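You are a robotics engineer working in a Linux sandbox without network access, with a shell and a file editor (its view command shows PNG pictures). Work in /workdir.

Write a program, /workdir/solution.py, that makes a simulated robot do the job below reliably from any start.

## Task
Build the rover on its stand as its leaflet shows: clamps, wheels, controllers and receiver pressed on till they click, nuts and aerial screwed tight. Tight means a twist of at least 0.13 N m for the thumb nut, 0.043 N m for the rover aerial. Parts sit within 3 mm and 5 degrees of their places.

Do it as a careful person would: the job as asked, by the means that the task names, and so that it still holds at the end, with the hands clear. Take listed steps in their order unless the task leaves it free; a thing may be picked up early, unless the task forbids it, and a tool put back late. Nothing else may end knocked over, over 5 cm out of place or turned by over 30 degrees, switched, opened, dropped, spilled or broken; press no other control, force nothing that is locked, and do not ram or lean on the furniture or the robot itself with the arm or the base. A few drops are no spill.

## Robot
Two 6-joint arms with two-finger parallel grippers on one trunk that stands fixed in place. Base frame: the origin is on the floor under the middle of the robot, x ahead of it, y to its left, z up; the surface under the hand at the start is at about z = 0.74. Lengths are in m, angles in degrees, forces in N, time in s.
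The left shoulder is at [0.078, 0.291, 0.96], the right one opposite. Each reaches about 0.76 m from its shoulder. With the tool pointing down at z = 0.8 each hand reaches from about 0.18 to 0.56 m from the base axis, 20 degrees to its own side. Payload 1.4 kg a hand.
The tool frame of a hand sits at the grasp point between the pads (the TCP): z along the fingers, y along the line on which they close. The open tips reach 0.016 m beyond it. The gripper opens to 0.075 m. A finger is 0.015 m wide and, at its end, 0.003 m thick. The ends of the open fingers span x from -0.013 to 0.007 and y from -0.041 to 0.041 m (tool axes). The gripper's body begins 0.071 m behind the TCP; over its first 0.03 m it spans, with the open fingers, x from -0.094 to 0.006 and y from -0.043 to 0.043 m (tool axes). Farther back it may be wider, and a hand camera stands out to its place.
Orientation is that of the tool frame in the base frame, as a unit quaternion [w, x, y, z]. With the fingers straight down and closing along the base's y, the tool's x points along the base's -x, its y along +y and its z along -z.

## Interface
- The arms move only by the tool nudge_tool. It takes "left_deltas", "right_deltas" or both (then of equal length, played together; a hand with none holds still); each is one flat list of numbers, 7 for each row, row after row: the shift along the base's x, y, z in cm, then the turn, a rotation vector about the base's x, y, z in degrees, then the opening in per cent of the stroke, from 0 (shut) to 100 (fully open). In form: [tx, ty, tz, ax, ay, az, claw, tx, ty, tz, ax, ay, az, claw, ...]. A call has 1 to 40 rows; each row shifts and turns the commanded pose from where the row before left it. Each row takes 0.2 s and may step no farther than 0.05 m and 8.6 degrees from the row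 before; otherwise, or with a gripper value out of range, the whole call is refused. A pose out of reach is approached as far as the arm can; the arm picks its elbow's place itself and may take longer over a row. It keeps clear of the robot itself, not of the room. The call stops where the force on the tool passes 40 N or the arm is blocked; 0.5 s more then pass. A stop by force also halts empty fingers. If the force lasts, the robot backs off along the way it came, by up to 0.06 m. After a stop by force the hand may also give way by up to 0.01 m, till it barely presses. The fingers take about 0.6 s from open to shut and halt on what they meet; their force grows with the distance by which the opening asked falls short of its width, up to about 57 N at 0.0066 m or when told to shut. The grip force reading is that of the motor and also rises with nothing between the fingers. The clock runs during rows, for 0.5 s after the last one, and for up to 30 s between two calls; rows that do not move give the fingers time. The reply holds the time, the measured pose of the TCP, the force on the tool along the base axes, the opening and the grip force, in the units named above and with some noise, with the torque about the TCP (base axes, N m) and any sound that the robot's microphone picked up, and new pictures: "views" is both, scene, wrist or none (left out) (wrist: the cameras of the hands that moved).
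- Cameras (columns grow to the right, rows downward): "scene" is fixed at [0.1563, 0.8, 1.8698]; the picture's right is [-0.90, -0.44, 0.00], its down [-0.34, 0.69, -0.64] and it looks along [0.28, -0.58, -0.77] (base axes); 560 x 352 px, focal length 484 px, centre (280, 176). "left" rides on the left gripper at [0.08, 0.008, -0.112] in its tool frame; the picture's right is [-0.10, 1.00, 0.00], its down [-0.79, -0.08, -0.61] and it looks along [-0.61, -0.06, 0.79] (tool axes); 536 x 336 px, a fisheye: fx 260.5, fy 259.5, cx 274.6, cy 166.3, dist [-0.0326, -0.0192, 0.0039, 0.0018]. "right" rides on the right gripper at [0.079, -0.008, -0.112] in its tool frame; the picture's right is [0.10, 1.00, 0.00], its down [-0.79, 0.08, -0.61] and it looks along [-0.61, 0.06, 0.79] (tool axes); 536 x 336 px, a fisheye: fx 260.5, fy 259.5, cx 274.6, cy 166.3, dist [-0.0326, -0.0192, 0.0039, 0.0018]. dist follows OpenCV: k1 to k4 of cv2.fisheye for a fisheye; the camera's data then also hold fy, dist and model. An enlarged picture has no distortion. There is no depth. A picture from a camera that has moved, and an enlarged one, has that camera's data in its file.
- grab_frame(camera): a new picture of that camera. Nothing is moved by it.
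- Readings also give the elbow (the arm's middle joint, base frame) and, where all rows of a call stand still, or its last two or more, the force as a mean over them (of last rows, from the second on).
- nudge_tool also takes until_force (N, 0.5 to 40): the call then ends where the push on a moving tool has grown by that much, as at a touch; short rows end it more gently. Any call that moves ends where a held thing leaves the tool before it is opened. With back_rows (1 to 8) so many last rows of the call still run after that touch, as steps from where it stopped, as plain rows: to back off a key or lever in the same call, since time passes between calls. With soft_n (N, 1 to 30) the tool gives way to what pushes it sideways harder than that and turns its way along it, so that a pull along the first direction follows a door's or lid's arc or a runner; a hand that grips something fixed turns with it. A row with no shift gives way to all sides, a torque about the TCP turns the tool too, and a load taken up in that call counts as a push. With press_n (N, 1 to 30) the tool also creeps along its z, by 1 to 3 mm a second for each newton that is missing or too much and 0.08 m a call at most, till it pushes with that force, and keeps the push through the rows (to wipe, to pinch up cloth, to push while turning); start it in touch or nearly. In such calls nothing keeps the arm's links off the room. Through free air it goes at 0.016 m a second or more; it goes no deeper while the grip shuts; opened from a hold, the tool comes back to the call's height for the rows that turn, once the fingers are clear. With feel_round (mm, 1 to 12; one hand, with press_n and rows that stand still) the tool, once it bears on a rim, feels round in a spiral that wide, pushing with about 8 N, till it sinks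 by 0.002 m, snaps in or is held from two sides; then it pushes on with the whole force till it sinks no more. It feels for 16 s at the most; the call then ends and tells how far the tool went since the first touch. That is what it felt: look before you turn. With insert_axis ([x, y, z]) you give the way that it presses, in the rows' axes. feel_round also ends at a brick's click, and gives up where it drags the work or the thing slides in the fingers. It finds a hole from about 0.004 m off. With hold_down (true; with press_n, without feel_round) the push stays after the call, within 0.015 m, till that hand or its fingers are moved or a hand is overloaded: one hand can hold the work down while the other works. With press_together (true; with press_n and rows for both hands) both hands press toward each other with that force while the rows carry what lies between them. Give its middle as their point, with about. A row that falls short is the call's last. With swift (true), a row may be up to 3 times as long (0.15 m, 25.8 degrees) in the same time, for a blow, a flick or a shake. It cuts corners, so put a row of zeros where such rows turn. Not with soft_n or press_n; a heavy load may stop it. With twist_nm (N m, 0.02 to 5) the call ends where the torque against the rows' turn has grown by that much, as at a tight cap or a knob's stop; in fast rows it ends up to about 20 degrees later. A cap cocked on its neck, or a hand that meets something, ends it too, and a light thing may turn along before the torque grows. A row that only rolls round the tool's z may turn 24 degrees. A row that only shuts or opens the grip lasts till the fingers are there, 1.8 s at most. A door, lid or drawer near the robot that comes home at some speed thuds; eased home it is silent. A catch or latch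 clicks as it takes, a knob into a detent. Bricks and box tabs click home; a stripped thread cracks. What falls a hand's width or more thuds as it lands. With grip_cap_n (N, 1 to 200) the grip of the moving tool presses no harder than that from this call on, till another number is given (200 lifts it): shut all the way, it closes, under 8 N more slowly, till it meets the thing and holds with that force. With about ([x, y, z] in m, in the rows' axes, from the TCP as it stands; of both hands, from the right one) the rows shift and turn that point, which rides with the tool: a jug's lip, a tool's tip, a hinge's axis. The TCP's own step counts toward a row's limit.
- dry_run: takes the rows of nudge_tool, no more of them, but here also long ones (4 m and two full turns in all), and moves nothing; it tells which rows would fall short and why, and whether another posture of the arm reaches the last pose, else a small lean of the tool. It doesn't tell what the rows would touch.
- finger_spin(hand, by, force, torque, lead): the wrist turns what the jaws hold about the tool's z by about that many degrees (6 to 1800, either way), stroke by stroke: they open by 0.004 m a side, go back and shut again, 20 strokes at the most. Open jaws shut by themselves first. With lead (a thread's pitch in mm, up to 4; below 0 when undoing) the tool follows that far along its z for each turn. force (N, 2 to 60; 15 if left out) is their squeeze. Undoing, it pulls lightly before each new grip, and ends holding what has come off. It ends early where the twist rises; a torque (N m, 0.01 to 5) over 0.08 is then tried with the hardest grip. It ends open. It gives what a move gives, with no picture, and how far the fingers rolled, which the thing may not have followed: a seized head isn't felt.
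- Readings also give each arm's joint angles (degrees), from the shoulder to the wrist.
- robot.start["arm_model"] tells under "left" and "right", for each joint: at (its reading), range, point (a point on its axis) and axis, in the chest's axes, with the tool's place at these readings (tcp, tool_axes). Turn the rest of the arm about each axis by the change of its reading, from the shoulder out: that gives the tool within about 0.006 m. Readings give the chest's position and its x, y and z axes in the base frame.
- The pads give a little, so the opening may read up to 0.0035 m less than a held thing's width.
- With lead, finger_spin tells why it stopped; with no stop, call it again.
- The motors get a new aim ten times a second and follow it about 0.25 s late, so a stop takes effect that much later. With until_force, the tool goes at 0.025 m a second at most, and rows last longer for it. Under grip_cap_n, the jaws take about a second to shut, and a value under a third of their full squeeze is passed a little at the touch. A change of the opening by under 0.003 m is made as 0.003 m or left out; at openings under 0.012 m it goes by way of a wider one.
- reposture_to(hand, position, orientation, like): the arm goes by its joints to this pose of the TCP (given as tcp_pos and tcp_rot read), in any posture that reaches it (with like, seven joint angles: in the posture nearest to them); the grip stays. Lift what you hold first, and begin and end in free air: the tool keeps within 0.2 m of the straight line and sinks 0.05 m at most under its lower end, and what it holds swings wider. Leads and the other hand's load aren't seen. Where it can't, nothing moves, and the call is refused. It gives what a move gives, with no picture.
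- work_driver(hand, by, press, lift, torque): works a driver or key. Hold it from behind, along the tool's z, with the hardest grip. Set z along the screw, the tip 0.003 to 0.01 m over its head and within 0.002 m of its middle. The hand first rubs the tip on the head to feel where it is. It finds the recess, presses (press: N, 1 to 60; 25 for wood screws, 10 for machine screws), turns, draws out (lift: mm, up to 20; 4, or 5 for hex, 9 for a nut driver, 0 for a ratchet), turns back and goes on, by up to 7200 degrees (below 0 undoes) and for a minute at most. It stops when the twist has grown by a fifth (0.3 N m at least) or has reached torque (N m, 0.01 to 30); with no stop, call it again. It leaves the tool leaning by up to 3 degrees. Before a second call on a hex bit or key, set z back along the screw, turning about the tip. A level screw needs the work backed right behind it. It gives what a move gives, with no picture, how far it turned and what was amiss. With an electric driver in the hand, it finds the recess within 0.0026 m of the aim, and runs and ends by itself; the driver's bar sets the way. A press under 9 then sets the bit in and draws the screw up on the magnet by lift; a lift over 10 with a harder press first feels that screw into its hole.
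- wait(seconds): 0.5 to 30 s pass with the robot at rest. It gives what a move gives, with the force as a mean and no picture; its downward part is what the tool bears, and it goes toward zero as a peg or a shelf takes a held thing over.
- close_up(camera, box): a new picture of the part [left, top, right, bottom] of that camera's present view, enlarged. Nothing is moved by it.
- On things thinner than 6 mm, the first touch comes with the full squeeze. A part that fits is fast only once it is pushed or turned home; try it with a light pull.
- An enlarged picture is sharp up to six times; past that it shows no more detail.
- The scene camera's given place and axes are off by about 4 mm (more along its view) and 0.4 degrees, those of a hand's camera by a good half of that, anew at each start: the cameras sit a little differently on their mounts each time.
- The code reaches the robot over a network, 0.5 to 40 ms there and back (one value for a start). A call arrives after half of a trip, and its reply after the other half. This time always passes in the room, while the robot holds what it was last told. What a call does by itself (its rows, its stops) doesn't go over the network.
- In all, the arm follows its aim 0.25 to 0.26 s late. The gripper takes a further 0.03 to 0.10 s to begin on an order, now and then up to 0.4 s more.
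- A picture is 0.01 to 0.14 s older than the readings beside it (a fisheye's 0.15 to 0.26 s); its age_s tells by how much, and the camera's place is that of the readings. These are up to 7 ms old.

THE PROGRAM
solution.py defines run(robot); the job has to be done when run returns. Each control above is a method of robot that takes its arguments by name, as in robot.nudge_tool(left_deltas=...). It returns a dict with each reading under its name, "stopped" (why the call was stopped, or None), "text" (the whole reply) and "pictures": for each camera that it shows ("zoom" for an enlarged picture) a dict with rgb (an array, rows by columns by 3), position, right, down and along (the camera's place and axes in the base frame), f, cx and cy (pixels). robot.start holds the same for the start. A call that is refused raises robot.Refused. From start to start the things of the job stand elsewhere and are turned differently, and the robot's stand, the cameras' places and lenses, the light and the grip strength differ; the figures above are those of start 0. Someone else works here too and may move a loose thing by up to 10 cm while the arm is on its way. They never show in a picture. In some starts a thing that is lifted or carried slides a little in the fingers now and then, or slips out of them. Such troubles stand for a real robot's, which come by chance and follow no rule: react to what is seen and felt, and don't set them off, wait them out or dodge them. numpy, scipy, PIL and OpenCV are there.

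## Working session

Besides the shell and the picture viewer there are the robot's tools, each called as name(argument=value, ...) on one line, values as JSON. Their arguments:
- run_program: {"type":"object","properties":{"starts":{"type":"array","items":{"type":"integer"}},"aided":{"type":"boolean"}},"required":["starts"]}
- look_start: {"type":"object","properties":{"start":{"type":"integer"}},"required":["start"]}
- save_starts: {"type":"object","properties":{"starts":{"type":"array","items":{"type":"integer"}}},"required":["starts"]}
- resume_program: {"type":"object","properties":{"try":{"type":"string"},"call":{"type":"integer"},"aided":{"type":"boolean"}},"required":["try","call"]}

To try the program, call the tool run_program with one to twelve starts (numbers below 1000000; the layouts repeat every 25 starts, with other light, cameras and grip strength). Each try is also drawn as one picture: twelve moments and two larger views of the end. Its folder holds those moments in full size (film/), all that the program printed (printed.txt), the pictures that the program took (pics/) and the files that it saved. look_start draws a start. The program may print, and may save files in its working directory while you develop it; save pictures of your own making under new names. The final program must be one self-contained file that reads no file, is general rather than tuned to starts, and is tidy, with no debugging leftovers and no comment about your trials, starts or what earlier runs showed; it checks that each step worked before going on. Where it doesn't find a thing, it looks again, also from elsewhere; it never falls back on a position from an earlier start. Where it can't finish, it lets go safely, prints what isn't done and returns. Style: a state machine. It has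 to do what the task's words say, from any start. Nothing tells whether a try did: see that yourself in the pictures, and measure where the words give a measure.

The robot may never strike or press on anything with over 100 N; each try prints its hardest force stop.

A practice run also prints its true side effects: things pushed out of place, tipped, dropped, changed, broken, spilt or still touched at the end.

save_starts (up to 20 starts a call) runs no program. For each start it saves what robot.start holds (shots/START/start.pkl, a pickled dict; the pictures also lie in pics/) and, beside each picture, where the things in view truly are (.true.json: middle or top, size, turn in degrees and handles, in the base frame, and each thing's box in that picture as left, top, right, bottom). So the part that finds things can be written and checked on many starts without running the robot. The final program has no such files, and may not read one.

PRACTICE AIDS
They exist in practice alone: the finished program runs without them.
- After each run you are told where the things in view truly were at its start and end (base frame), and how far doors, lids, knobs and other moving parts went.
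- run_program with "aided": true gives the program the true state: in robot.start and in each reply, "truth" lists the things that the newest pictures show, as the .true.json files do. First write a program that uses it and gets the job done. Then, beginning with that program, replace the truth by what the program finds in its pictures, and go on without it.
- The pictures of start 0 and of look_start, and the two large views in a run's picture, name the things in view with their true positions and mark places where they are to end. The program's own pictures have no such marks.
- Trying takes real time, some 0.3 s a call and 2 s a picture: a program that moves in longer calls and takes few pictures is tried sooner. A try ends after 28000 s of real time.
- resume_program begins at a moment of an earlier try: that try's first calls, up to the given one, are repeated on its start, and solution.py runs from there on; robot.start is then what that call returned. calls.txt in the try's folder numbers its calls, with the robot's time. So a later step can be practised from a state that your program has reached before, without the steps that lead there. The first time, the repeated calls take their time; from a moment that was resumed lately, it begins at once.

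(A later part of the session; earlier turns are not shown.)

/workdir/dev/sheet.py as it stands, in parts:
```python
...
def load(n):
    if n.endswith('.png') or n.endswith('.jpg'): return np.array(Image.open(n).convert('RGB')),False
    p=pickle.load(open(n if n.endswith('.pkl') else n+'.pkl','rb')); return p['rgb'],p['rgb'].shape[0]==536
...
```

```bash
cd /workdir; cat src/a_geometry.py src/b_models.py
```

```text
"""Builds the rover on its stand, step by step as its leaflet shows.

The arms read their own pose some degrees off, so everything is guided by sight: solid models of the parts
are fitted to the edges in enlarged pictures, and each sight of the chassis improves the arms' calibration.
Poses are 4 x 4 matrices in metres; angles are in degrees; the models are written in millimetres.
"""
import itertools

import cv2
import numpy as np
from scipy.spatial.transform import Rotation

MM = 0.001
UP = np.array([0.0, 0.0, 1.0])
TABLE = 0.74
STAND = 0.0325
SIDE = {'left': 1, 'right': -1}


# ---------------------------------------------------------------- poses

def rx(a):
    c, s = np.cos(np.radians(a)), np.sin(np.radians(a))
    return np.array([[1, 0, 0], [0, c, -s], [0, s, c]])


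def ry(a):
    c, s = np.cos(np.radians(a)), np.sin(np.radians(a))
    return np.array([[c, 0, s], [0, 1, 0], [-s, 0, c]])


def rz(a):
    c, s = np.cos(np.radians(a)), np.sin(np.radians(a))
    return np.array([[c, -s, 0], [s, c, 0], [0, 0, 1]])


def pose(R=None, p=(0, 0, 0)):
    M = np.eye(4)
    M[:3, 3] = p
    if R is not None:
        M[:3, :3] = R
    return M


def shift(x=0.0, y=0.0, z=0.0):
    """A pure shift, given in millimetres."""
    return pose(None, np.array([x, y, z]) * MM)


def inv(M):
    return pose(M[:3, :3].T, -M[:3, :3].T @ M[:3, 3])


def move(M, points):
    return points @ M[:3, :3].T + M[:3, 3]


def turn_vector(R):
    return np.degrees(Rotation.from_matrix(R).as_rotvec())


def turn_matrix(v):
    return cv2.Rodrigues(np.radians(np.asarray(v, float)))[0]


def small_pose(x):
    """The pose of six numbers: a turn in degrees and a shift in millimetres."""
    return pose(turn_matrix(x[:3]), np.asarray(x[3:]) * MM)


def six_numbers(M):
    return np.r_[turn_vector(M[:3, :3]), M[:3, 3] / MM]


def carry_over(M):
    """Takes the six numbers of a small motion from the frame M to the frame that M is given in."""
    R = M[:3, :3]
    return np.block([[R, np.zeros((3, 3))], [np.cross(M[:3, 3] / MM, R.T).T * np.pi / 180, R]])


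def doubt(sigmas, frame=np.eye(4)):
    """The covariance of six independent errors that are given in the axes of frame."""
    A = carry_over(frame) * np.asarray(sigmas, float)
    return A @ A.T


def heading(v):
    return np.degrees(np.arctan2(v[1], v[0]))


def wrap(a):
    return (a + 180) % 360 - 180


def tool_axes(yaw, lean, side=0.0):
    """Fingers down and camera behind, leaned outward about the closing line, then sideways, then turned."""
    return rz(yaw) @ ry(-lean) @ rx(side) @ np.diag([-1.0, 1.0, -1.0])


# ---------------------------------------------------------------- the arm's kinematics

UPPER, FORE, ELBOW_STEP, WRIST, HAND, CRANK = 0.264, 0.245, 0.06, 0.074, 0.1657, 0.044
LOW = np.array([-148.0, -88, 2, -88, 2, -118])
HIGH = np.array([173.0, 118, 175, 88, 178, 118])


def shoulder(hand):
    return np.array([0.06, 0.3 * SIDE[hand], 0.96])


def links(hand, q):
    """The frames after each joint, and last the TCP."""
    s = SIDE[hand]
    steps = [pose(rz(-s * q[0]), shoulder(hand)), pose(ry(q[1]), (0.02, 0, 0)), pose(ry(q[2]), (0, 0, UPPER)),
             pose(ry(q[3]), (-ELBOW_STEP, 0, FORE)), pose(rx(-s * (q[4] - 90)), (0, 0, WRIST)), pose(rz(-s * q[5])),
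             pose(None, (CRANK, 0, HAND))]
    return list(itertools.accumulate(steps, np.matmul))


def forward(hand, q):
    return links(hand, q)[-1]


def inverse(hand, M):
    """The joint angles for a TCP pose, the reach to spare (m) and the least room to a joint's end."""
    s, R = SIDE[hand], M[:3, :3]
    w = M[:3, 3] - HAND * R[:, 2] - CRANK * R[:, 0] - shoulder(hand)
    yaw = heading(w)
    A = rz(-yaw) @ R
    pitch = np.degrees(np.arctan2(A[0, 2], A[2, 2])) % 360
    swing = np.degrees(np.arcsin(np.clip(A[1, 2], -1, 1)))
    roll = heading((rx(swing) @ ry(-pitch) @ A)[:, 0])
    r = np.hypot(w[0], w[1]) - 0.02 - WRIST * np.sin(np.radians(pitch))
    z = w[2] - WRIST * np.cos(np.radians(pitch))
    span, fore = np.hypot(r, z), np.hypot(FORE, ELBOW_STEP)
    bend = np.arccos(np.clip((span ** 2 - UPPER ** 2 - fore ** 2) / (2 * UPPER * fore), -1, 1))
    q2 = np.degrees(np.arctan2(r, z) - np.arctan2(fore * np.sin(bend), UPPER + fore * np.cos(bend)))
    q3 = np.degrees(bend + np.arctan2(ELBOW_STEP, FORE))
    q = np.array([-s * yaw, q2, q3, pitch - q2 - q3, 90 + s * swing, -s * roll])
    return q, UPPER + fore - span, min((q - LOW).min(), (HIGH - q).min())
from a_geometry import *  #dev


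# ---------------------------------------------------------------- solid models

class Solid:
    """A convex body between two matching polygons. An unseen one only hides and blocks."""

    def __init__(self, lower, upper, paint, seen=True):
        lower, upper = np.array(lower, float) * MM, np.array(upper, float) * MM
        n = len(lower)
        i = np.arange(n)
        j = (i + 1) % n
        self.corners = np.vstack([lower, upper])
        self.centre = self.corners.mean(0)
        self.radius = np.linalg.norm(self.corners - self.centre, axis=1).max()
        caps = [np.cross(p - p.mean(0), p[j] - p.mean(0)).sum(0) for p in (lower, upper)]
        normals = np.vstack([caps, np.cross(upper[j] - lower, upper - lower[j])])
        normals /= np.linalg.norm(normals, axis=1)[:, None]
        anchors = np.vstack([lower[0], upper[0], lower])
        self.normals = normals * np.sign(((anchors - self.centre) * normals).sum(1))[:, None]
        self.offsets = (anchors * self.normals).sum(1)
        self.edges = np.vstack([np.c_[i, j, 0 * i, 2 + i], np.c_[n + i, n + j, 0 * i + 1, 2 + i],
                                np.c_[j, n + j, 2 + i, 2 + j]])
        self.sharp = (normals[self.edges[:, 2]] * normals[self.edges[:, 3]]).sum(1) ** 2 < 0.72
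        self.paint, self.seen = paint, seen


def span(half, at=0.0):
    return at - half, at + half


def taper(lower, upper, zs, paint, seen=True):
    """A body between two upright rectangles, each given as (xs, ys)."""
    rings = [[(xs[0], ys[0], z), (xs[1], ys[0], z), (xs[1], ys[1], z), (xs[0], ys[1], z)]
             for (xs, ys), z in zip((lower, upper), zs)]
    return Solid(*rings, paint, seen)


def box(xs, ys, zs, paint, seen=True):
    return taper((xs, ys), (xs, ys), zs, paint, seen)


def rod(radii, zs, paint, x=0.0, sides=24, seen=True):
    a = np.arange(sides) * 2 * np.pi / sides
    rings = [np.c_[x + r * np.cos(a), r * np.sin(a), 0 * a + z] for r, z in zip(np.broadcast_to(radii, 2), zs)]
    return Solid(*rings, paint, seen)


def fence(x, inner, outer, zs, paint, y=0.0):
    return ([box(span(outer[0], x), (y + s * inner[1], y + s * outer[1]), zs, paint) for s in (-1, 1)]
            + [box((x + s * inner[0], x + s * outer[0]), span(outer[1], y), zs, paint) for s in (-1, 1)])


AXLE, POST, POST_TOP, STUD_TOP, SOCKET_TOP = 62.1, 43.55, 33.2, 44.9, 20.35
DECK_FLOOR, MAST, MAST_FOOT, MAST_TOP = 3.0, 72.8, 8.2, 14.7


def chassis_model():
    solids = [box(span(91.8), span(52.07), (-2.6, 0), 'dark'), box((-92, -88.3), span(51.9), (0, 6.4), 'orange'),
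              *fence(0, (35.5, 18), (37.7, 20.2), (0, 5.4), 'dark')]
    for s in (-1, 1):
        wall = (s * 49.3, s * 52.07)
        solids += [box(span(AXLE - 4.6), wall, (0, 15.6), 'dark'),
                   *fence(s * AXLE, (7.46, 3.1), (10.04, 6.04), (0, SOCKET_TOP), 'dark'),
                   rod(4.55, (0, POST_TOP), 'brass', s * POST, 6),
                   rod(2.5, (POST_TOP, STUD_TOP - 1.5), 'steel', s * POST),
                   rod((2.5, 1.5), (STUD_TOP - 1.5, STUD_TOP), 'steel', s * POST),
                   box(span(25.9), (s * 52.7, s * 59.9), (-32.5, 4.7), 'wood'),
                   box((s * 92.2, s * 98.4), span(16.9), (-32.5, 4.7), 'wood')]
        for e in (-1, 1):
            solids += [box((e * (AXLE + 4.6), e * 88), wall, (0, 15.6), 'dark'),
                       box(span(4.6, e * AXLE), wall, (0, 5), 'dark')]
            solids += [box((e * AXLE + k * 10.43, e * AXLE + k * 13), (s * 6.5, s * 49.3), (0, 7), 'dark')
                       for k in (-1, 1)]
    return solids


MODELS = {
    'chassis': chassis_model(),
    'motor': [rod((9, 10), (-28.5, -27.5), 'black'), rod(10, (-27.5, -24.7), 'black'), rod(10, (-24.7, -19.6), 'steel'),
              rod(10, (-19.6, -9.7), 'red'), rod(10, (-9.7, -3.6), 'steel'),
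              box(span(9.85), span(9.85), (-3.6, 12.6), 'brass'), rod(3.5, (12.6, 18), 'brass'),
              rod(2.5, (18, 27), 'steel'), rod((2.5, 1.5), (27, 28.5), 'steel')],
    'clamp': [box(span(37.9), span(7.85), (0, 8.4), 'orange'), box(span(3), span(7.2), (-11, 0), 'orange'),
              taper((span(1.9), span(6)), (span(3), span(7.2)), (-12, -11), 'orange')],
    'wheel': [rod(27.2, span(10), 'black', sides=48), rod(19.4, span(10.05), 'yellow', sides=36)],
    'battery': [box(span(34.9), span(17.4), (0, 18.7), 'blue')],
    'deck': [box(span(88), span(26.05), (0, DECK_FLOOR), 'blue'),
             *[box(span(88), (s * 23.8, s * 26.05), (DECK_FLOOR, 9.45), 'blue') for s in (-1, 1)],
             *fence(15.7, (10.9, 15.9), (13.1, 18.05), (DECK_FLOOR, 7.4), 'blue'),
             *fence(-15.3, (10.9, 15.9), (13.1, 18.05), (DECK_FLOOR, 7.4), 'blue'),
             *fence(-71.4, (10.9, 17.4), (13.1, 19.55), (DECK_FLOOR, 7.4), 'blue'),
             *[rod(3, (0.01, DECK_FLOOR + 0.01), 'hole', s * POST) for s in (-1, 1)],
             rod(6.5, (DECK_FLOOR, MAST_FOOT), 'brass', MAST, 6), rod(2.5, (MAST_FOOT, MAST_TOP - 1.5), 'steel', MAST),
             rod((2.5, 1.5), (MAST_TOP - 1.5, MAST_TOP), 'steel', MAST)],
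    'nut': [rod(9.8, (0.5, 12.5), 'red'), rod(2.85, (1, 12.52), 'hole')],
    'controller': [box(span(15.45), span(10.7), (0, 7.1), 'red'), box(span(13.45), span(9.8), (7.1, 8.7), 'steel'),
                   *[box(span(0.47, 3.71 * k), span(9.8), (8.7, 16.4), 'steel') for k in np.arange(-3.5, 4)]],
    'receiver': [box(span(17), span(10.75), (0, 12.3), 'dark'), box((-15, 6), span(8.9), (12.3, 12.32), 'white')],
    'aerial': [rod(6.1, (0, 25), 'black'), rod((6.1, 4.3), (25, 30), 'black'), rod((4.3, 3.5), (30, 73), 'black'),
               rod((3.5, 2), (73, 75), 'black')],
    'holder': [box(span(20), span(20), (0, 2.7), 'wood'), *fence(0, (7.8, 7.8), (12.2, 12.2), (2.7, 13.9), 'wood')],
}
```

```bash
cd /workdir; cat src/c_vision.py; cat dev/ex.py dev/dv.py dev/cal1.py
```

```text
from b_models import *  #dev


# ---------------------------------------------------------------- seeing

HUES = {'red': (0, 14, 0.45), 'orange': (25, 9, 0.5), 'wood': (32, 10, 0.25), 'brass': (48, 12, 0.3),
        'yellow': (48, 10, 0.5), 'blue': (216, 16, 0.3)}
PAINTS = list(HUES) + ['dark', 'black', 'white']
DIRECTIONS = 8


def ramp(x, low, high):
    return np.clip((x - low) / (high - low), 0, 1)


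def camera_pose(picture):
    u, _, w = np.linalg.svd(np.array([picture['right'], picture['down'], picture['along']], float).T)
    return pose(u @ w, picture['position'])


def table_colour(rgb):
    """The colour of the bare table: that of the bright and nearly grey part of a picture."""
    pixels = rgb[::4, ::4].reshape(-1, 3).astype(float) + 1
    greyish = pixels[pixels.min(1) > 0.62 * pixels.max(1)]
    pixels = greyish if len(greyish) > 50 else pixels
    level = pixels.sum(1)
    return np.median(pixels[level >= 0.7 * np.percentile(level, 85)], axis=0)


class View:
    """A picture without distortion, with the maps that models are matched against."""

    def __init__(self, picture, cast_colour=None):
        self.rgb = np.asarray(picture['rgb'])
        self.f, self.centre = picture['f'], np.array([picture['cx'], picture['cy']])
        self.pose = camera_pose(picture)
        self.size = np.array(self.rgb.shape[1::-1])
        self.smooth = cv2.GaussianBlur(self.rgb.astype(np.float32), (0, 0), 0.8)
        self.tone = np.sqrt(self.smooth + 4)
        self.grey = table_colour(self.rgb) if cast_colour is None else cast_colour
        self.layers = {}

    def pixel(self, points):
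        return self.f * points[..., :2] / np.maximum(points[..., 2:], 1e-3) + self.centre

    def ray(self, uv):
        xy = (np.asarray(uv, float) - self.centre) / self.f
        return np.concatenate([xy, np.ones_like(xy[..., :1])], -1)

    def inside(self, uv, margin=4):
        return (uv > margin).all(-1) & (uv < self.size - 1 - margin).all(-1)

    def paints(self):
        """For each paint, how much each pixel looks like it (0 to 1)."""
        if 'paints' not in self.layers:
            hue, sat, val = cv2.split(cv2.cvtColor(self.smooth / self.grey.astype(np.float32), cv2.COLOR_RGB2HSV))
            maps = [ramp(np.abs(wrap(hue - h)), 1.6 * w, 0.8 * w) * ramp(sat, 0.6 * s, s) * ramp(val, 0.1, 0.2)
                    for h, w, s in HUES.values()]
            plain = ramp(sat, 0.55, 0.35)
            maps += [ramp(val, 0.8, 0.6) * plain, ramp(val, 0.7, 0.45) * plain, ramp(val, 0.8, 1) * ramp(sat, 0.3, 0.15)]
            self.layers['paints'] = np.array(maps, np.float32)
        return self.layers['paints']

    def maps(self, cell):
        """Edge strength by direction, then the paints, all shrunk to cells of that many pixels."""
        if cell not in self.layers:
            def shrink(image):
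                return cv2.resize(image, None, fx=1 / cell, fy=1 / cell, interpolation=cv2.INTER_AREA)
            tone = cv2.GaussianBlur(self.tone, (0, 0), 0.25 * cell + 0.3)
            gx, gy = cv2.Sobel(tone, -1, 1, 0) / 4, cv2.Sobel(tone, -1, 0, 1) / 4
            xx, xy, yy = (gx * gx).sum(2), (gx * gy).sum(2), (gy * gy).sum(2)
            angles = np.arange(DIRECTIONS) * np.pi / DIRECTIONS
            power = [xx * np.cos(a) ** 2 + yy * np.sin(a) ** 2 + xy * np.sin(2 * a) for a in angles]
            edges = [(2 * p - xx - yy) / (xx + yy + 0.2) for p in power]
            edges = [cv2.GaussianBlur(shrink(np.maximum(e, -0.3).astype(np.float32)), (0, 0), 0.7) for e in edges]
            self.layers[cell] = np.array(edges + [shrink(p) for p in self.paints()])
        return self.layers[cell]


def cast(bodies, rays):
    """Depth, normal and paint where camera rays (z = 1) first meet bodies: (solids, pose in the camera)."""
    depth, normal, paint = np.full(len(rays), 9.0), np.zeros((len(rays), 3)), np.full(len(rays), '', 'U8')
    unit = rays / np.linalg.norm(rays, axis=1)[:, None]
    for solids, M in bodies:
        eye, local = inv(M)[:3, 3], rays @ M[:3, :3]
        for s in solids:
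            c = move(M, s.centre)
            near = np.nonzero(c @ c - (unit @ c) ** 2 < s.radius ** 2)[0]
            if len(near):
                slope = local[near] @ s.normals.T
                t = (s.offsets - s.normals @ eye) / np.where(np.abs(slope) < 1e-12, 1e-12, slope)
                enter = np.where(slope < 0, t, -np.inf)
                face, first = enter.argmax(1), enter.max(1)
                hit = (first < np.where(slope >= 0, t, np.inf).min(1)) & (first > 0) & (first < depth[near] - 1e-6)
                k = near[hit]
                depth[k], normal[k], paint[k] = first[hit], s.normals[face[hit]] @ M[:3, :3].T, s.paint
    return depth, normal, paint


def across(view, M, points, tangents):
    """The pixels of edge points and the unit normals of their edges in the picture."""
    uv = view.pixel(move(M, points))
    along = view.pixel(move(M, points + 1e-4 * tangents)) - uv
    return uv, along[:, ::-1] * (1, -1) / (np.linalg.norm(along, axis=1)[:, None] + 1e-12)


def outline(view, solids, M, others=(), count=500):
    """Points on the model's visible edges and the edges' directions, in the model's frame."""
    eye = inv(M)[:3, 3]
    ends = []
    for s in solids:
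        if s.seen:
            front = s.normals @ eye > s.offsets
            one, two = front[s.edges[:, 2]], front[s.edges[:, 3]]
            ends.append(s.corners[s.edges[(one != two) | (one & s.sharp), :2]])
    A, B = np.vstack(ends).transpose(1, 0, 2)
    length = np.clip(np.linalg.norm(view.pixel(move(M, B)) - view.pixel(move(M, A)), axis=1), 1e-6, 1000)
    total = np.cumsum(length)
    marks = np.arange(0.5, total[-1], max(3.0, total[-1] / (3 * count)))
    e = np.searchsorted(total, marks)
    points = B[e] + ((total[e] - marks) / length[e])[:, None] * (A - B)[e]
    tangents = (B - A)[e] / np.linalg.norm((B - A)[e], axis=1)[:, None]
    uv, normal = across(view, M, points, tangents)
    z = move(M, points)[:, 2]
    keep = view.inside(uv) & (z > 0.02)
    points, tangents, uv, normal, z = points[keep], tangents[keep], uv[keep], normal[keep], z[keep]
    hits = cast([(solids, M), *others], view.ray(np.vstack([uv, uv - normal, uv + normal])))
    depth, facing, paint = (a.reshape((3, len(points)) + a.shape[1:]) for a in hits)
    differ = ((np.abs(depth[1] - depth[2]) > 12 * z / view.f) | ((facing[1] * facing[2]).sum(1) < 0.85)
              | (paint[1] != paint[2]))
    keep = (depth[0] > z - 0.2 * MM) & differ & (paint[1:] != 'finger').all(0)
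    return points[keep], tangents[keep]


def patches(view, solids, M, others=(), count=150):
    """Points spread over the model's visible painted faces (in its frame), and the number of their paint."""
    uv = view.pixel(move(M, np.vstack([s.corners for s in solids])))
    low, high = np.clip(uv.min(0), 0, view.size), np.clip(uv.max(0), 0, view.size)
    step = max(np.sqrt(np.prod(high - low) / (2.5 * count)), 1.0)
    grid = np.stack(np.meshgrid(*[np.arange(a, b + 1, step) for a, b in zip(low, high)]), -1).reshape(-1, 2)
    rays = view.ray(grid)
    depth, _, paint = cast([(solids, M)], rays)
    keep = np.isin(paint, PAINTS) & (depth < cast(others, rays)[0])
    return move(inv(M), rays[keep] * depth[keep, None]), np.array([PAINTS.index(p) for p in paint[keep]], int)


def paint_match(view, solids, M, others=()):
    """How well the picture has the model's paints where the model is (0 to 1)."""
    points, paint = patches(view, solids, M, others)
    if len(points) < 5:
        return 0.0
    u, v = np.clip(np.round(view.pixel(move(M, points))), 0, view.size - 1).astype(int).T
    return float(view.paints()[paint, v, u].mean())


def find_edges(view, uv, normal, reach):
    """The offset along each normal to the likeliest edge within reach (pixels), and that edge's strength."""
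    steps = np.arange(-np.ceil(reach) - 2, np.ceil(reach) + 2.5)
    along = normal[:, ::-1] * (1, -1)
    grid = (uv[:, None, None] + normal[:, None, None] * steps[:, None, None]
            + along[:, None, None] * np.arange(-3, 3.1, 1.5)[:, None])
    profile = cv2.remap(view.tone, grid.reshape(len(uv), -1, 2).astype(np.float32), None, cv2.INTER_LINEAR,
                        borderMode=cv2.BORDER_REPLICATE).reshape(grid.shape[:3] + (3,)).mean(2)
    g = np.linalg.norm(profile[:, 2:] - profile[:, :-2], axis=2)
    peak = (g[:, 1:-1] >= g[:, :-2]) & (g[:, 1:-1] >= g[:, 2:])
    k = (peak * np.minimum(g[:, 1:-1], 1.5) * np.exp(-(steps[2:-2] / reach) ** 2)).argmax(1)
    i = np.arange(len(uv))
    a, b, c = g[i, k], g[i, k + 1], g[i, k + 2]
    return steps[k + 2] + np.clip(0.5 * (a - c) / np.minimum(a - 2 * b + c, -1e-6), -1, 1), b * peak[i, k]


class Fit:
    """A model's pose in the camera, what the edges tell about it, and the share of them that was found."""

    def __init__(self, M, information=None, found=0.0, surprise=0.0):
        self.pose, self.information, self.found, self.surprise = M, information, found, surprise

    def merit(self):
        return self.found - 0.004 * self.surprise


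def snap(view, solids, M, guess, covariance, others=(), reaches=(6, 5, 4, 3, 3, 2, 2)):
    """Pulls a model from the pose M onto the picture's edges, held by the guess and its covariance."""
    prior = np.linalg.inv(covariance)
    for i, reach in enumerate(reaches):
        if i in (0, len(reaches) - 3):
            points, tangents = outline(view, solids, M, others)
            if len(points) < 12:
                return Fit(M)
        uv, normal = across(view, M, points, tangents)
        offset, strength = find_edges(view, uv, normal, reach)
        p = move(M, points)
        slope = np.c_[normal, -(normal * p[:, :2]).sum(1) / p[:, 2]] @ M[:3, :3] * (view.f / p[:, 2:])
        J = np.c_[np.cross(points, slope) * np.pi / 180, slope * MM]
        noise = np.hypot(0.4, 0.12 * MM * view.f / p[:, 2]) * np.sqrt(max(1.0, len(p) / 80))
        weight = np.minimum(strength / 0.6, 1) ** 2 / (1 + (2.5 * offset / reach) ** 2) ** 2 / noise ** 2
        information = J.T @ (J * weight[:, None])
        away = six_numbers(inv(guess) @ M)
        M = M @ small_pose(np.linalg.solve(information + prior, J.T @ (weight * offset) - prior @ away))
    close = np.abs(offset) < np.maximum(1.0, 0.25 * MM * view.f / p[:, 2])
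    return Fit(M, information, float(np.mean(close & (strength > 0.25))), float(away @ prior @ away))


def slide(view, M, edges, faces, cell, reach):
    """The best shift (pixels) within reach of a model's edges and paints over the picture, and its score."""
    maps = view.maps(cell)
    uv, normal = across(view, M, *edges)
    direction = np.round(np.arctan2(normal[:, 1], normal[:, 0]) / np.pi * DIRECTIONS).astype(int) % DIRECTIONS
    layer = np.r_[direction, DIRECTIONS + faces[1]]
    weight = np.r_[np.full(len(uv), 1 / max(len(uv), 1)), np.full(len(faces[1]), 0.4 / max(len(faces[1]), 1))]
    u, v = np.round((np.vstack([uv, view.pixel(move(M, faces[0]))]) + 0.5) / cell - 0.5).astype(int).T
    steps = np.arange(-int(reach / cell) - 1, int(reach / cell) + 2)
    rows = np.clip(v[:, None] + steps, 0, maps.shape[1] - 1)
    columns = np.clip(u[:, None] + steps, 0, maps.shape[2] - 1)
    score = np.tensordot(weight, maps[layer[:, None, None], rows[:, :, None], columns[:, None, :]], 1)
    score -= 0.04 * (steps[:, None] ** 2 + steps ** 2) / steps[-1] ** 2
    j, i = np.unravel_index(score.argmax(), score.shape)
    return np.array([steps[i], steps[j]]) * cell, score[j, i]


def locate(view, solids, guess, covariance, others=(), tries=60):
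    """Finds a model near a guess of its pose in the camera: a wide search first, then the best finds are snapped."""
    edges = outline(view, solids, guess, others, 150)
    if len(edges[0]) < 12:
        return Fit(guess)
    faces = patches(view, solids, guess, others, 80)
    middle = edges[0].mean(0)
    draws = np.random.default_rng(0).multivariate_normal(np.zeros(6), covariance, tries, method='eigh')
    poses = [guess] + [guess @ small_pose(x) for x in draws]
    home = view.pixel(move(guess, middle))
    reach = 2.6 * np.std([view.pixel(move(M, middle)) - home for M in poses], axis=0).max() + 4
    cell = int(np.clip(reach / 14, 2, 6))

    def centred(M, target):
        p = move(M, middle)
        return pose(None, view.ray(target) * p[2] - p) @ M

    finds = []
    for M in poses:
        step, score = slide(view, centred(M, home), edges, faces, cell, reach)
        finds.append((score, centred(M, home + step)))
    finds.sort(key=lambda f: -f[0])
    reaches = (3 * cell + 2, 2 * cell + 2, 2 * cell, 5, 4, 3, 3, 2, 2)
    best = max((snap(view, solids, M, guess, covariance, others, reaches) for _, M in finds[:5]), key=Fit.merit)
    return max([best, snap(view, solids, best.pose, guess, covariance, others)], key=Fit.merit)
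import os, time, pickle
from kin import *
from PIL import Image
np.set_printoptions(precision=2,suppress=True,linewidth=200)
def campose(p): return T(np.array([p['right'],p['down'],p['along']],float).T,p['position'])
class Ex:
    def __init__(s,robot,cmd=None):
        s.robot=robot; s.r=robot.start; s.cmd=cmd or {h:pose(s.r,h) for h in SG}; s.claw={h:100 for h in SG}
        d=pickle.load(open('/workdir/shots/0/start.pkl','rb'))
        s.mount={h:inv(pose(d,h))@campose(d['pictures'][h]) for h in SG}
        s.scene=robot.start.get('pictures',{}).get('scene')
    def rows(s,h,M,step=3,turn=6):
        C=s.cmd[h]; d=(M[:3,3]-C[:3,3])*100; w=rotvec(M[:3,:3]@C[:3,:3].T)
        n=int(max(1,np.ceil(np.linalg.norm(d)/step),np.ceil(np.linalg.norm(w)/turn)))
        s.cmd[h]=M
        return [float(x) for x in (list(d/n)+list(w/n)+[s.claw[h]])]*n
    def jrows(s,h,M,zmin=0):
        q0=ik(h,s.cmd[h])[0]; q1=ik(h,M)[0]; C=s.cmd[h]
        z0,z1=C[2,3],M[2,3]
        for n in range(1,41):
            path=[fk(h,q0+(q1-q0)*t) for t in np.linspace(0,1,n+1)]; path[0]=C; path[-1]=M
            for i in range(1,n): path[i][2,3]=max(path[i][2,3],z0+(z1-z0)*i/n)
            rows=[list((b[:3,3]-a[:3,3])*100)+list(rotvec(b[:3,:3]@a[:3,:3].T))+[s.claw[h]] for a,b in zip(path,path[1:])]
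            A=np.array(rows)
            if np.linalg.norm(A[:,:3],axis=1).max()<4.5 and np.linalg.norm(A[:,3:6],axis=1).max()<8.4: break
        s.cmd[h]=M
        return [float(x) for x in A.ravel()]
    def go(s,h,M,claw=None,still=0,step=4,turn=8,quiet=False,joint=False,**k):
        if claw is not None: s.claw[h]=claw
        q,m,jm=ik(h,M)
        if m<0 or jm<0: print('!!reach',h,m,jm,q)
        rows=(s.jrows(h,M) if joint else s.rows(h,M,step,turn))+[0,0,0,0,0,0,s.claw[h]]*still
        r=s.robot.nudge_tool(**{h+'_deltas':rows},**k)
        s.r=r; P=pose(r,h)
        if r['stopped']: s.cmd[h]=P; quiet=False
        if np.linalg.norm(P[:3,3]-M[:3,3])>0.01: quiet=False
        if not quiet: print(h[0],'t',r['t'],'err',(P[:3,3]-M[:3,3])*1000,rotvec(P[:3,:3]@M[:3,:3].T),'F',r[h+'_wrist_force'],r[h+'_torque'],'g',r[h+'_grip_width'],r[h+'_finger_force'],r['stopped'],r.get('sound',''))
        return r
    def zoom(s,name,h,P,rad):
        if h=='scene':
            c=s.scene; x=inv(campose(c))@np.r_[P,1]; u=c['f']*x[:2]/x[2]+(c['cx'],c['cy']); w=max(rad*c['f']/x[2],29); box=[u[0]-w*1.59,u[1]-w,u[0]+w*1.59,u[1]+w]; W,H=560,352
        else:
            x=(inv(pose(s.r,h)@s.mount[h])@np.r_[P,1])[:3]; th=np.arccos(x[2]/np.linalg.norm(x))
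            u=260*th*(1-0.0326*th**2-0.0192*th**4)*x[:2]/np.linalg.norm(x[:2])+(274.6,166.3); w=260*rad/np.linalg.norm(x); box=[u[0]-w,u[1]-w,u[0]+w,u[1]+w]; W,H=536,336
        box=[int(np.clip(b,0,m)) for b,m in zip(box,(W,H,W,H))]
        p=s.robot.close_up(camera=h,box=box)['pictures']['zoom']
        p=dict(p); p['box']=box; p['cam']=h
        if h!='scene': p['tool']=pose(s.r,h); p['q']=joints(s.r,h); p['width']=s.r[h+'_grip_width']
        pickle.dump(p,open(name+'.pkl','wb'))
        return p
    def view(s,h,P,yaw,lean,at=(0.01,0,0.045),side=0):
        R=tool(yaw,lean,side); M=T(R,np.array(P)-R@at)
        q,m,jm=ik(h,M)
        if m<0.003 or jm<1: print('skip',h,P,yaw,lean,round(m,3),q); return False
        s.go(h,M,still=2,quiet=True,joint=True); return True
import sys,os,pickle,glob,time,json
sys.path.insert(0,'/workdir/src')
from c_vision import *
from PIL import Image
np.set_printoptions(precision=2,suppress=True,linewidth=200)
def load(n):
    p=pickle.load(open(n if n.endswith('.pkl') else n+'.pkl','rb')); v=View(p); v.p=p; return v
def draw(view, bodies, others=(), scale=2, gamma=0.65, text=''):
    im = cv2.resize((255 * (view.rgb / 255.) ** gamma).astype(np.uint8), None, fx=scale, fy=scale, interpolation=cv2.INTER_CUBIC)
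    for i, (solids, M) in enumerate(bodies):
        if not any(s.seen for s in solids): continue
        pts = outline(view, solids, M, [b for j, b in enumerate(bodies) if j != i] + list(others), 600)[0]
        for u in (view.pixel(move(M, pts)) + 0.5) * scale - 0.5:
            cv2.circle(im, (int(u[0] * 16), int(u[1] * 16)), 8*scale, [(0, 255, 0), (255, 0, 255), (0, 255, 255)][i % 3], -1, cv2.LINE_AA, 4)
    im=np.ascontiguousarray(im[::-1, ::-1]) if im.shape[0] == im.shape[1] else im
    cv2.putText(im,text,(5,16*scale),0,0.5*scale,(255,255,0),scale)
    return im
def montage(ims,cols,out='/tmp/a.png',size=None):
    if size: ims=[cv2.resize(i,None,fx=size/max(i.shape[:2]),fy=size/max(i.shape[:2]),interpolation=cv2.INTER_AREA) for i in ims]
    h=max(i.shape[0] for i in ims); w=max(i.shape[1] for i in ims); rows=(len(ims)+cols-1)//cols; im=np.zeros((rows*h,cols*w,3),np.uint8)
    for k,a in enumerate(ims): im[k//cols*h:k//cols*h+a.shape[0],k%cols*w:k%cols*w+a.shape[1]]=a
    Image.fromarray(im).save(out)
from dv import *
S=MODELS['chassis']; out={}
for run,c in (('007_start1',(.608,-.028)),('007_start2',(.594,-.08)),('007_start6',(.55,-.162))):
    os.chdir('/workdir/runs/'+run); v=load('sc_ch'); C=pose(None,(*c,0.7725))
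    f=locate(v,S,inv(v.pose)@C,doubt([.4,.4,3,8,8,5])); C=v.pose@f.pose; print(run,six_numbers(C),f.found)
    C=pose(rz(heading(C[:3,0])),np.r_[(v.pose[:3,3]+(C[:3,3]-v.pose[:3,3])*(0.7725-v.pose[2,3])/(C[2,3]-v.pose[2,3]))])
    data=[]
    for n in sorted(glob.glob('cal*.pkl')):
        v=load(n); t=time.time(); g=inv(v.pose)@C
        f=locate(v,S,g,doubt([4,4,4,8,8,8],inv(C)@v.p['tool']),tries=200)
        H=C@inv(f.pose)@inv(v.pose)@v.p['tool']; R=v.p['tool']
        print(n[3:5],v.p['cam'][0],v.p['q'],'%.2f'%f.found,turn_vector(H[:3,:3]@R[:3,:3].T),(H[:3,3]-R[:3,3])*1000,'%.1fs'%(time.time()-t))
        data.append(dict(hand=v.p['cam'],q=v.p['q'],read=R,true=H,found=f.found,info=f.information,fit=f.pose,cam=v.pose))
    out[run]=(C,data)
pickle.dump(out,open('/workdir/dev/cal1.pkl','wb'))
```

View /workdir/start0/pics/000_scene.png

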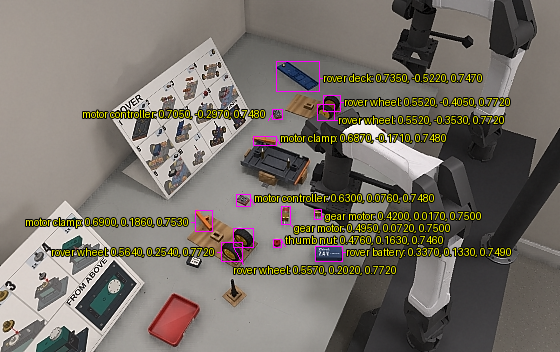

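```bash
cd /workdir; ls runs/006_start7 runs/005_start7 runs/007_start1 pics; cat dev/kin.py dev/sheet.py; python3 -c "
import json
d=json.load(open('shots/0/pics/000_scene.true.json')) if __import__('os').path.exists('shots/0/pics/000_scene.true.json') else None
print(d)
"; ls shots/0 shots/0/pics
```

```text
pics:

runs/005_start7:
batt0.pkl
batt2.pkl
batt3.pkl
calls.txt
ch1_a.pkl
ch1_f.pkl
ch1_n.pkl
ch2_a.pkl
ch2_f.pkl
ch2_n.pkl
ch3_a.pkl
ch3_f.pkl
ch3_n.pkl
ch4_a.pkl
ch4_f.pkl
ch4_n.pkl
ch5_a.pkl
ch5_f.pkl
ch5_n.pkl
clamp0.pkl
clamp1.pkl
clamp2.pkl
clamp3.pkl
ctrl0.pkl
ctrl2.pkl
ctrl3.pkl
deck2.pkl
deck2_f.pkl
deck2_n.pkl
film
film.png
leaf0.pkl
leaf1.pkl
leaf2.pkl
leaf3.pkl
leaf4.pkl
leaf5.pkl
leaf6.pkl
leaf7.pkl
motor0.pkl
motor1.pkl
motor2.pkl
motor3.pkl
nut0.pkl
nut2.pkl
nut3.pkl
pics
printed.txt
rack0.pkl
rack2.pkl
rack3.pkl
sc_ch.pkl
sc_deck.pkl
solution.py

runs/006_start7:
G1.pkl
G2.pkl
aer0.pkl
aer1.pkl
aer2.pkl
calls.txt
clamp0.pkl
clamp1.pkl
clamp2.pkl
ctrl0.pkl
ctrl1.pkl
ctrl2.pkl
deck0.pkl
deck0_f.pkl
deck0_n.pkl
deck1.pkl
deck1_f.pkl
deck1_n.pkl
deck2.pkl
deck2_f.pkl
deck2_n.pkl
film
film.png
fing0.pkl
fing100.pkl
fing30.pkl
fing60.pkl
grip_back.pkl
grip_back2.pkl
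grip_side.pkl
grip_side2.pkl
motor0.pkl
motor1.pkl
motor2.pkl
pics
printed.txt
rack0.pkl
rack1.pkl
rack2.pkl
rackl0.pkl
rackl1.pkl
rackl2.pkl
rx0.pkl
rx1.pkl
rx2.pkl
solution.py
wheel0.pkl
wheel1.pkl
wheel2.pkl

runs/007_start1:
cal00.pkl
cal01.pkl
cal02.pkl
cal03.pkl
cal04.pkl
cal05.pkl
cal06.pkl
cal07.pkl
cal08.pkl
cal09.pkl
cal10.pkl
cal11.pkl
cal12.pkl
cal13.pkl
cal14.pkl
cal15.pkl
cal16.pkl
cal17.pkl
calls.txt
film
film.png
pics
printed.txt
sc_ch.pkl
scene.pkl
solution.py
tile0.pkl
tile1.pkl
tile2.pkl
tile3.pkl
import numpy as np
from scipy.spatial.transform import Rotation as Rot
def rx(a): a=np.radians(a); c,s=np.cos(a),np.sin(a); return np.array([[1,0,0],[0,c,-s],[0,s,c]])
def ry(a): a=np.radians(a); c,s=np.cos(a),np.sin(a); return np.array([[c,0,s],[0,1,0],[-s,0,c]])
def rz(a): a=np.radians(a); c,s=np.cos(a),np.sin(a); return np.array([[c,-s,0],[s,c,0],[0,0,1]])
def T(R=None,p=(0,0,0)):
    M=np.eye(4); M[:3,3]=p
    if R is not None: M[:3,:3]=R
    return M
def inv(M): return T(M[:3,:3].T,-M[:3,:3].T@M[:3,3])
def rotvec(R): return np.degrees(Rot.from_matrix(R).as_rotvec())
def rotm(v): return Rot.from_rotvec(np.radians(v)).as_matrix()
DOWN=np.diag([-1.,1,-1])
def tool(yaw,lean,side=0): return rz(yaw)@ry(-lean)@rx(side)@DOWN
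SG={'left':1,'right':-1}
L1,L2A,L2B,L3,L4,OFF=0.264,0.245,0.06,0.074,0.166,0.0445
LO=np.array([-148,-88,2,-88,2,-118.]); HI=np.array([173,118,175,88,178,118.])
def fk(h,q):
    s=SG[h]
    M=T(rz(-s*q[0]),(0.06,0.3*s,0.96))@T(ry(q[1]),(0.02,0,0))@T(ry(q[2]),(0,0,L1))@T(ry(q[3]),(-L2B,0,L2A))
    return M@T(rx(-s*(q[4]-90)),(0,0,L3))@T(rz(-s*q[5]))@T(None,(OFF,0,L4))
def ik(h,M):
    s=SG[h]; R=M[:3,:3]
    W=M[:3,3]-L4*R[:,2]-OFF*R[:,0]-(0.06,0.3*s,0.96)
    psi=np.degrees(np.arctan2(W[1],W[0])); A=rz(-psi)@R
    t4=np.degrees(np.arctan2(A[0,2],A[2,2]))%360; d=np.degrees(np.arcsin(np.clip(A[1,2],-1,1)))
    B=rx(d)@ry(-t4)@A
    q6=-s*np.degrees(np.arctan2(B[1,0],B[0,0]))
    r=np.hypot(W[0],W[1])-0.02-L3*np.sin(np.radians(t4)); z=W[2]-L3*np.cos(np.radians(t4))
    D=np.hypot(r,z); L2=np.hypot(L2A,L2B)
    e=np.degrees(np.arccos(np.clip((D*D-L1*L1-L2*L2)/(2*L1*L2),-1,1)))
    q2=np.degrees(np.arctan2(r,z)-np.arctan2(L2*np.sin(np.radians(e)),L1+L2*np.cos(np.radians(e))))
    q3=e+np.degrees(np.arctan2(L2B,L2A))
    q=np.array([-s*psi,q2,q3,t4-q2-q3,90+s*d,q6])
    return q,L1+L2-D,min((q-LO).min(),(HI-q).min())
def pose(r,h):
    w,x,y,z=r[h+'_tcp_rot']
    return T(Rot.from_quat([x,y,z,w]).as_matrix(),r[h+'_tcp_pos'])
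def joints(r,h): return np.delete(np.array(r[h+'_joint angles'],float),2)
import sys,pickle,numpy as np,cv2
from PIL import Image
def load(n):
    if n.endswith('.png') or n.endswith('.jpg'): return np.array(Image.open(n).convert('RGB')),False
    p=pickle.load(open(n if n.endswith('.pkl') else n+'.pkl','rb')); return p['rgb'],p['rgb'].shape[0]==536
def sheet(names,cols=3,gamma=0.7,out='/tmp/a.png',size=536,flip=True):
    rows=(len(names)+cols-1)//cols; im=np.zeros((rows*size,cols*size,3),np.uint8)
    for i,n in enumerate(names):
        a,f=load(n); a=(255*(a/255.)**gamma).astype(np.uint8)
        if f and flip: a=a[::-1,::-1]
        s=size/max(a.shape[:2]); a=cv2.resize(np.ascontiguousarray(a),None,fx=s,fy=s,interpolation=cv2.INTER_AREA)[:size,:size].copy()
        cv2.putText(a,n.split('/')[-1][:24],(3,14),0,0.5,(255,255,0),1)
        im[(i//cols)*size:(i//cols)*size+a.shape[0],(i%cols)*size:(i%cols)*size+a.shape[1]]=a
    Image.fromarray(im).save(out)
if __name__=='__main__':
    import os
    sheet(sys.argv[1:],int(os.environ.get('C',3)),float(os.environ.get('G',0.7)),os.environ.get('O','/tmp/a.png'),int(os.environ.get('S',536)),int(os.environ.get('F',1)))
{'time_s': 0.0, 'things': [{'name': 'gear motor', 'centre': [0.42, 0.017, 0.75], 'size': [0.02, 0.02, 0.057], 'yaw': 115.0, 'tilt': 90, 'foot_top_z': [0.74, 0.76], 'box': [314, 209, 321, 219]}, {'name': 'gear motor', 'centre': [0.437, -0.166, 0.75], 'size': [0.02, 0.02, 0.057], 'yaw': 77.0, 'tilt': 90, 'foot_top_z': [0.74, 0.76]}, {'name': 'gear motor', 'centre': [0.495, 0.072, 0.75], 'size': [0.02, 0.02, 0.057], 'yaw': 111.0, 'tilt': 90, 'foot_top_z': [0.74, 0.76], 'box': [281, 206, 290, 224]}, {'name': 'gear motor', 'centre': [0.53, -0.283, 0.75], 'size': [0.02, 0.02, 0.057], 'yaw': 72.0, 'tilt': 90, 'foot_top_z':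 [0.74, 0.76]}, {'name': 'rover battery', 'centre': [0.337, 0.133, 0.749], 'size': [0.035, 0.07, 0.019], 'yaw': 116.0, 'tilt': 0, 'foot_top_z': [0.74, 0.759], 'box': [315, 246, 342, 261]}, {'name': 'rover deck', 'centre': [0.735, -0.522, 0.747], 'size': [0.052, 0.176, 0.015], 'yaw': -112.0, 'tilt': 0, 'foot_top_z': [0.74, 0.755], 'box': [276, 61, 319, 91]}, {'name': 'rover wheel', 'centre': [0.557, 0.202, 0.772], 'size': [0.055, 0.055, 0.02], 'yaw': 106.0, 'tilt': 90, 'foot_top_z': [0.745, 0.8], 'box': [233, 228, 253, 247]}, {'name': 'rover wheel', 'centre': [0.552, -0.353, 0.772], 'size': [0.055, 0.055, 0.02], 'yaw': 105.0, 'tilt': 90, 'foot_top_z': [0.745, 0.8], 'box': [317, 104, 334, 120]}, {'name': 'rover wheel', 'centre': [0.564, 0.254, 0.772], 'size': [0.055, 0.055, 0.02], 'yaw': 106.0, 'tilt': 90, 'foot_top_z': [0.745, 0.8], 'box': [221, 242, 242, 261]}, {'name': 'rover wheel', 'centre': [0.552, -0.405, 0.772], 'size': [0.055, 0.055, 0.02], 'yaw': 105.0, 'tilt': 90, 'foot_top_z': [0.745, 0.8], 'box': [323, 95, 340, 111]}, {'name': 'motor clamp', 'centre': [0.69, 0.186, 0.753], 'size': [0.076, 0.016, 0.021], 'yaw': 155.0, 'tilt': 90, 'foot_top_z': [0.745, 0.761], 'box': [195, 210, 212, 231]}, {'name': 'thumb nut', 'centre': [0.476, 0.163, 0.746], 'size': [0.02, 0.02, 0.013], 'yaw': -152.0, 'tilt': 0, 'foot_top_z': [0.74, 0.753], 'box': [273, 239, 281, 247]}, {'name': 'motor clamp', 'centre': [0.687, -0.171, 0.748], 'size': [0.076, 0.016, 0.021], 'yaw': -167.0, 'tilt': 90, 'foot_top_z': [0.74, 0.756], 'box': [253, 136, 276, 145]}, {'name': 'thumb nut', 'centre': [0.356, -0.375, 0.746], 'size': [0.02, 0.02, 0.013], 'yaw': -65.0, 'tilt': 0, 'foot_top_z': [0.74, 0.753]}, {'name': 'motor controller', 'centre': [0.705, -0.297, 0.748], 'size': [0.031, 0.022, 0.017], 'yaw':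 -41.0, 'tilt': 0, 'foot_top_z': [0.74, 0.757], 'box': [272, 109, 282, 119]}, {'name': 'motor controller', 'centre': [0.63, 0.076, 0.748], 'size': [0.031, 0.022, 0.017], 'yaw': 177.0, 'tilt': 0, 'foot_top_z': [0.74, 0.757], 'box': [236, 194, 250, 206]}]}
shots/0:
pics
start.pkl

shots/0/pics:
000_left.json
000_left.png
000_left.true.json
000_right.json
000_right.png
000_right.true.json
000_scene.json
000_scene.png
000_scene.true.json
```

```bash
cd /workdir/runs/006_start7; C=3 S=536 python3 ../../dev/sheet.py grip_side grip_side2 grip_back grip_back2 fing0 fing100; cd ../005_start7;  O=/tmp/b.png C=3 S=536 python3 ../../dev/sheet.py ch1_a ch3_f ../006_start7/clamp0 ../006_start7/rack0 ../006_start7/aer1 ../006_start7/motor1
```

```text
(no output)
```

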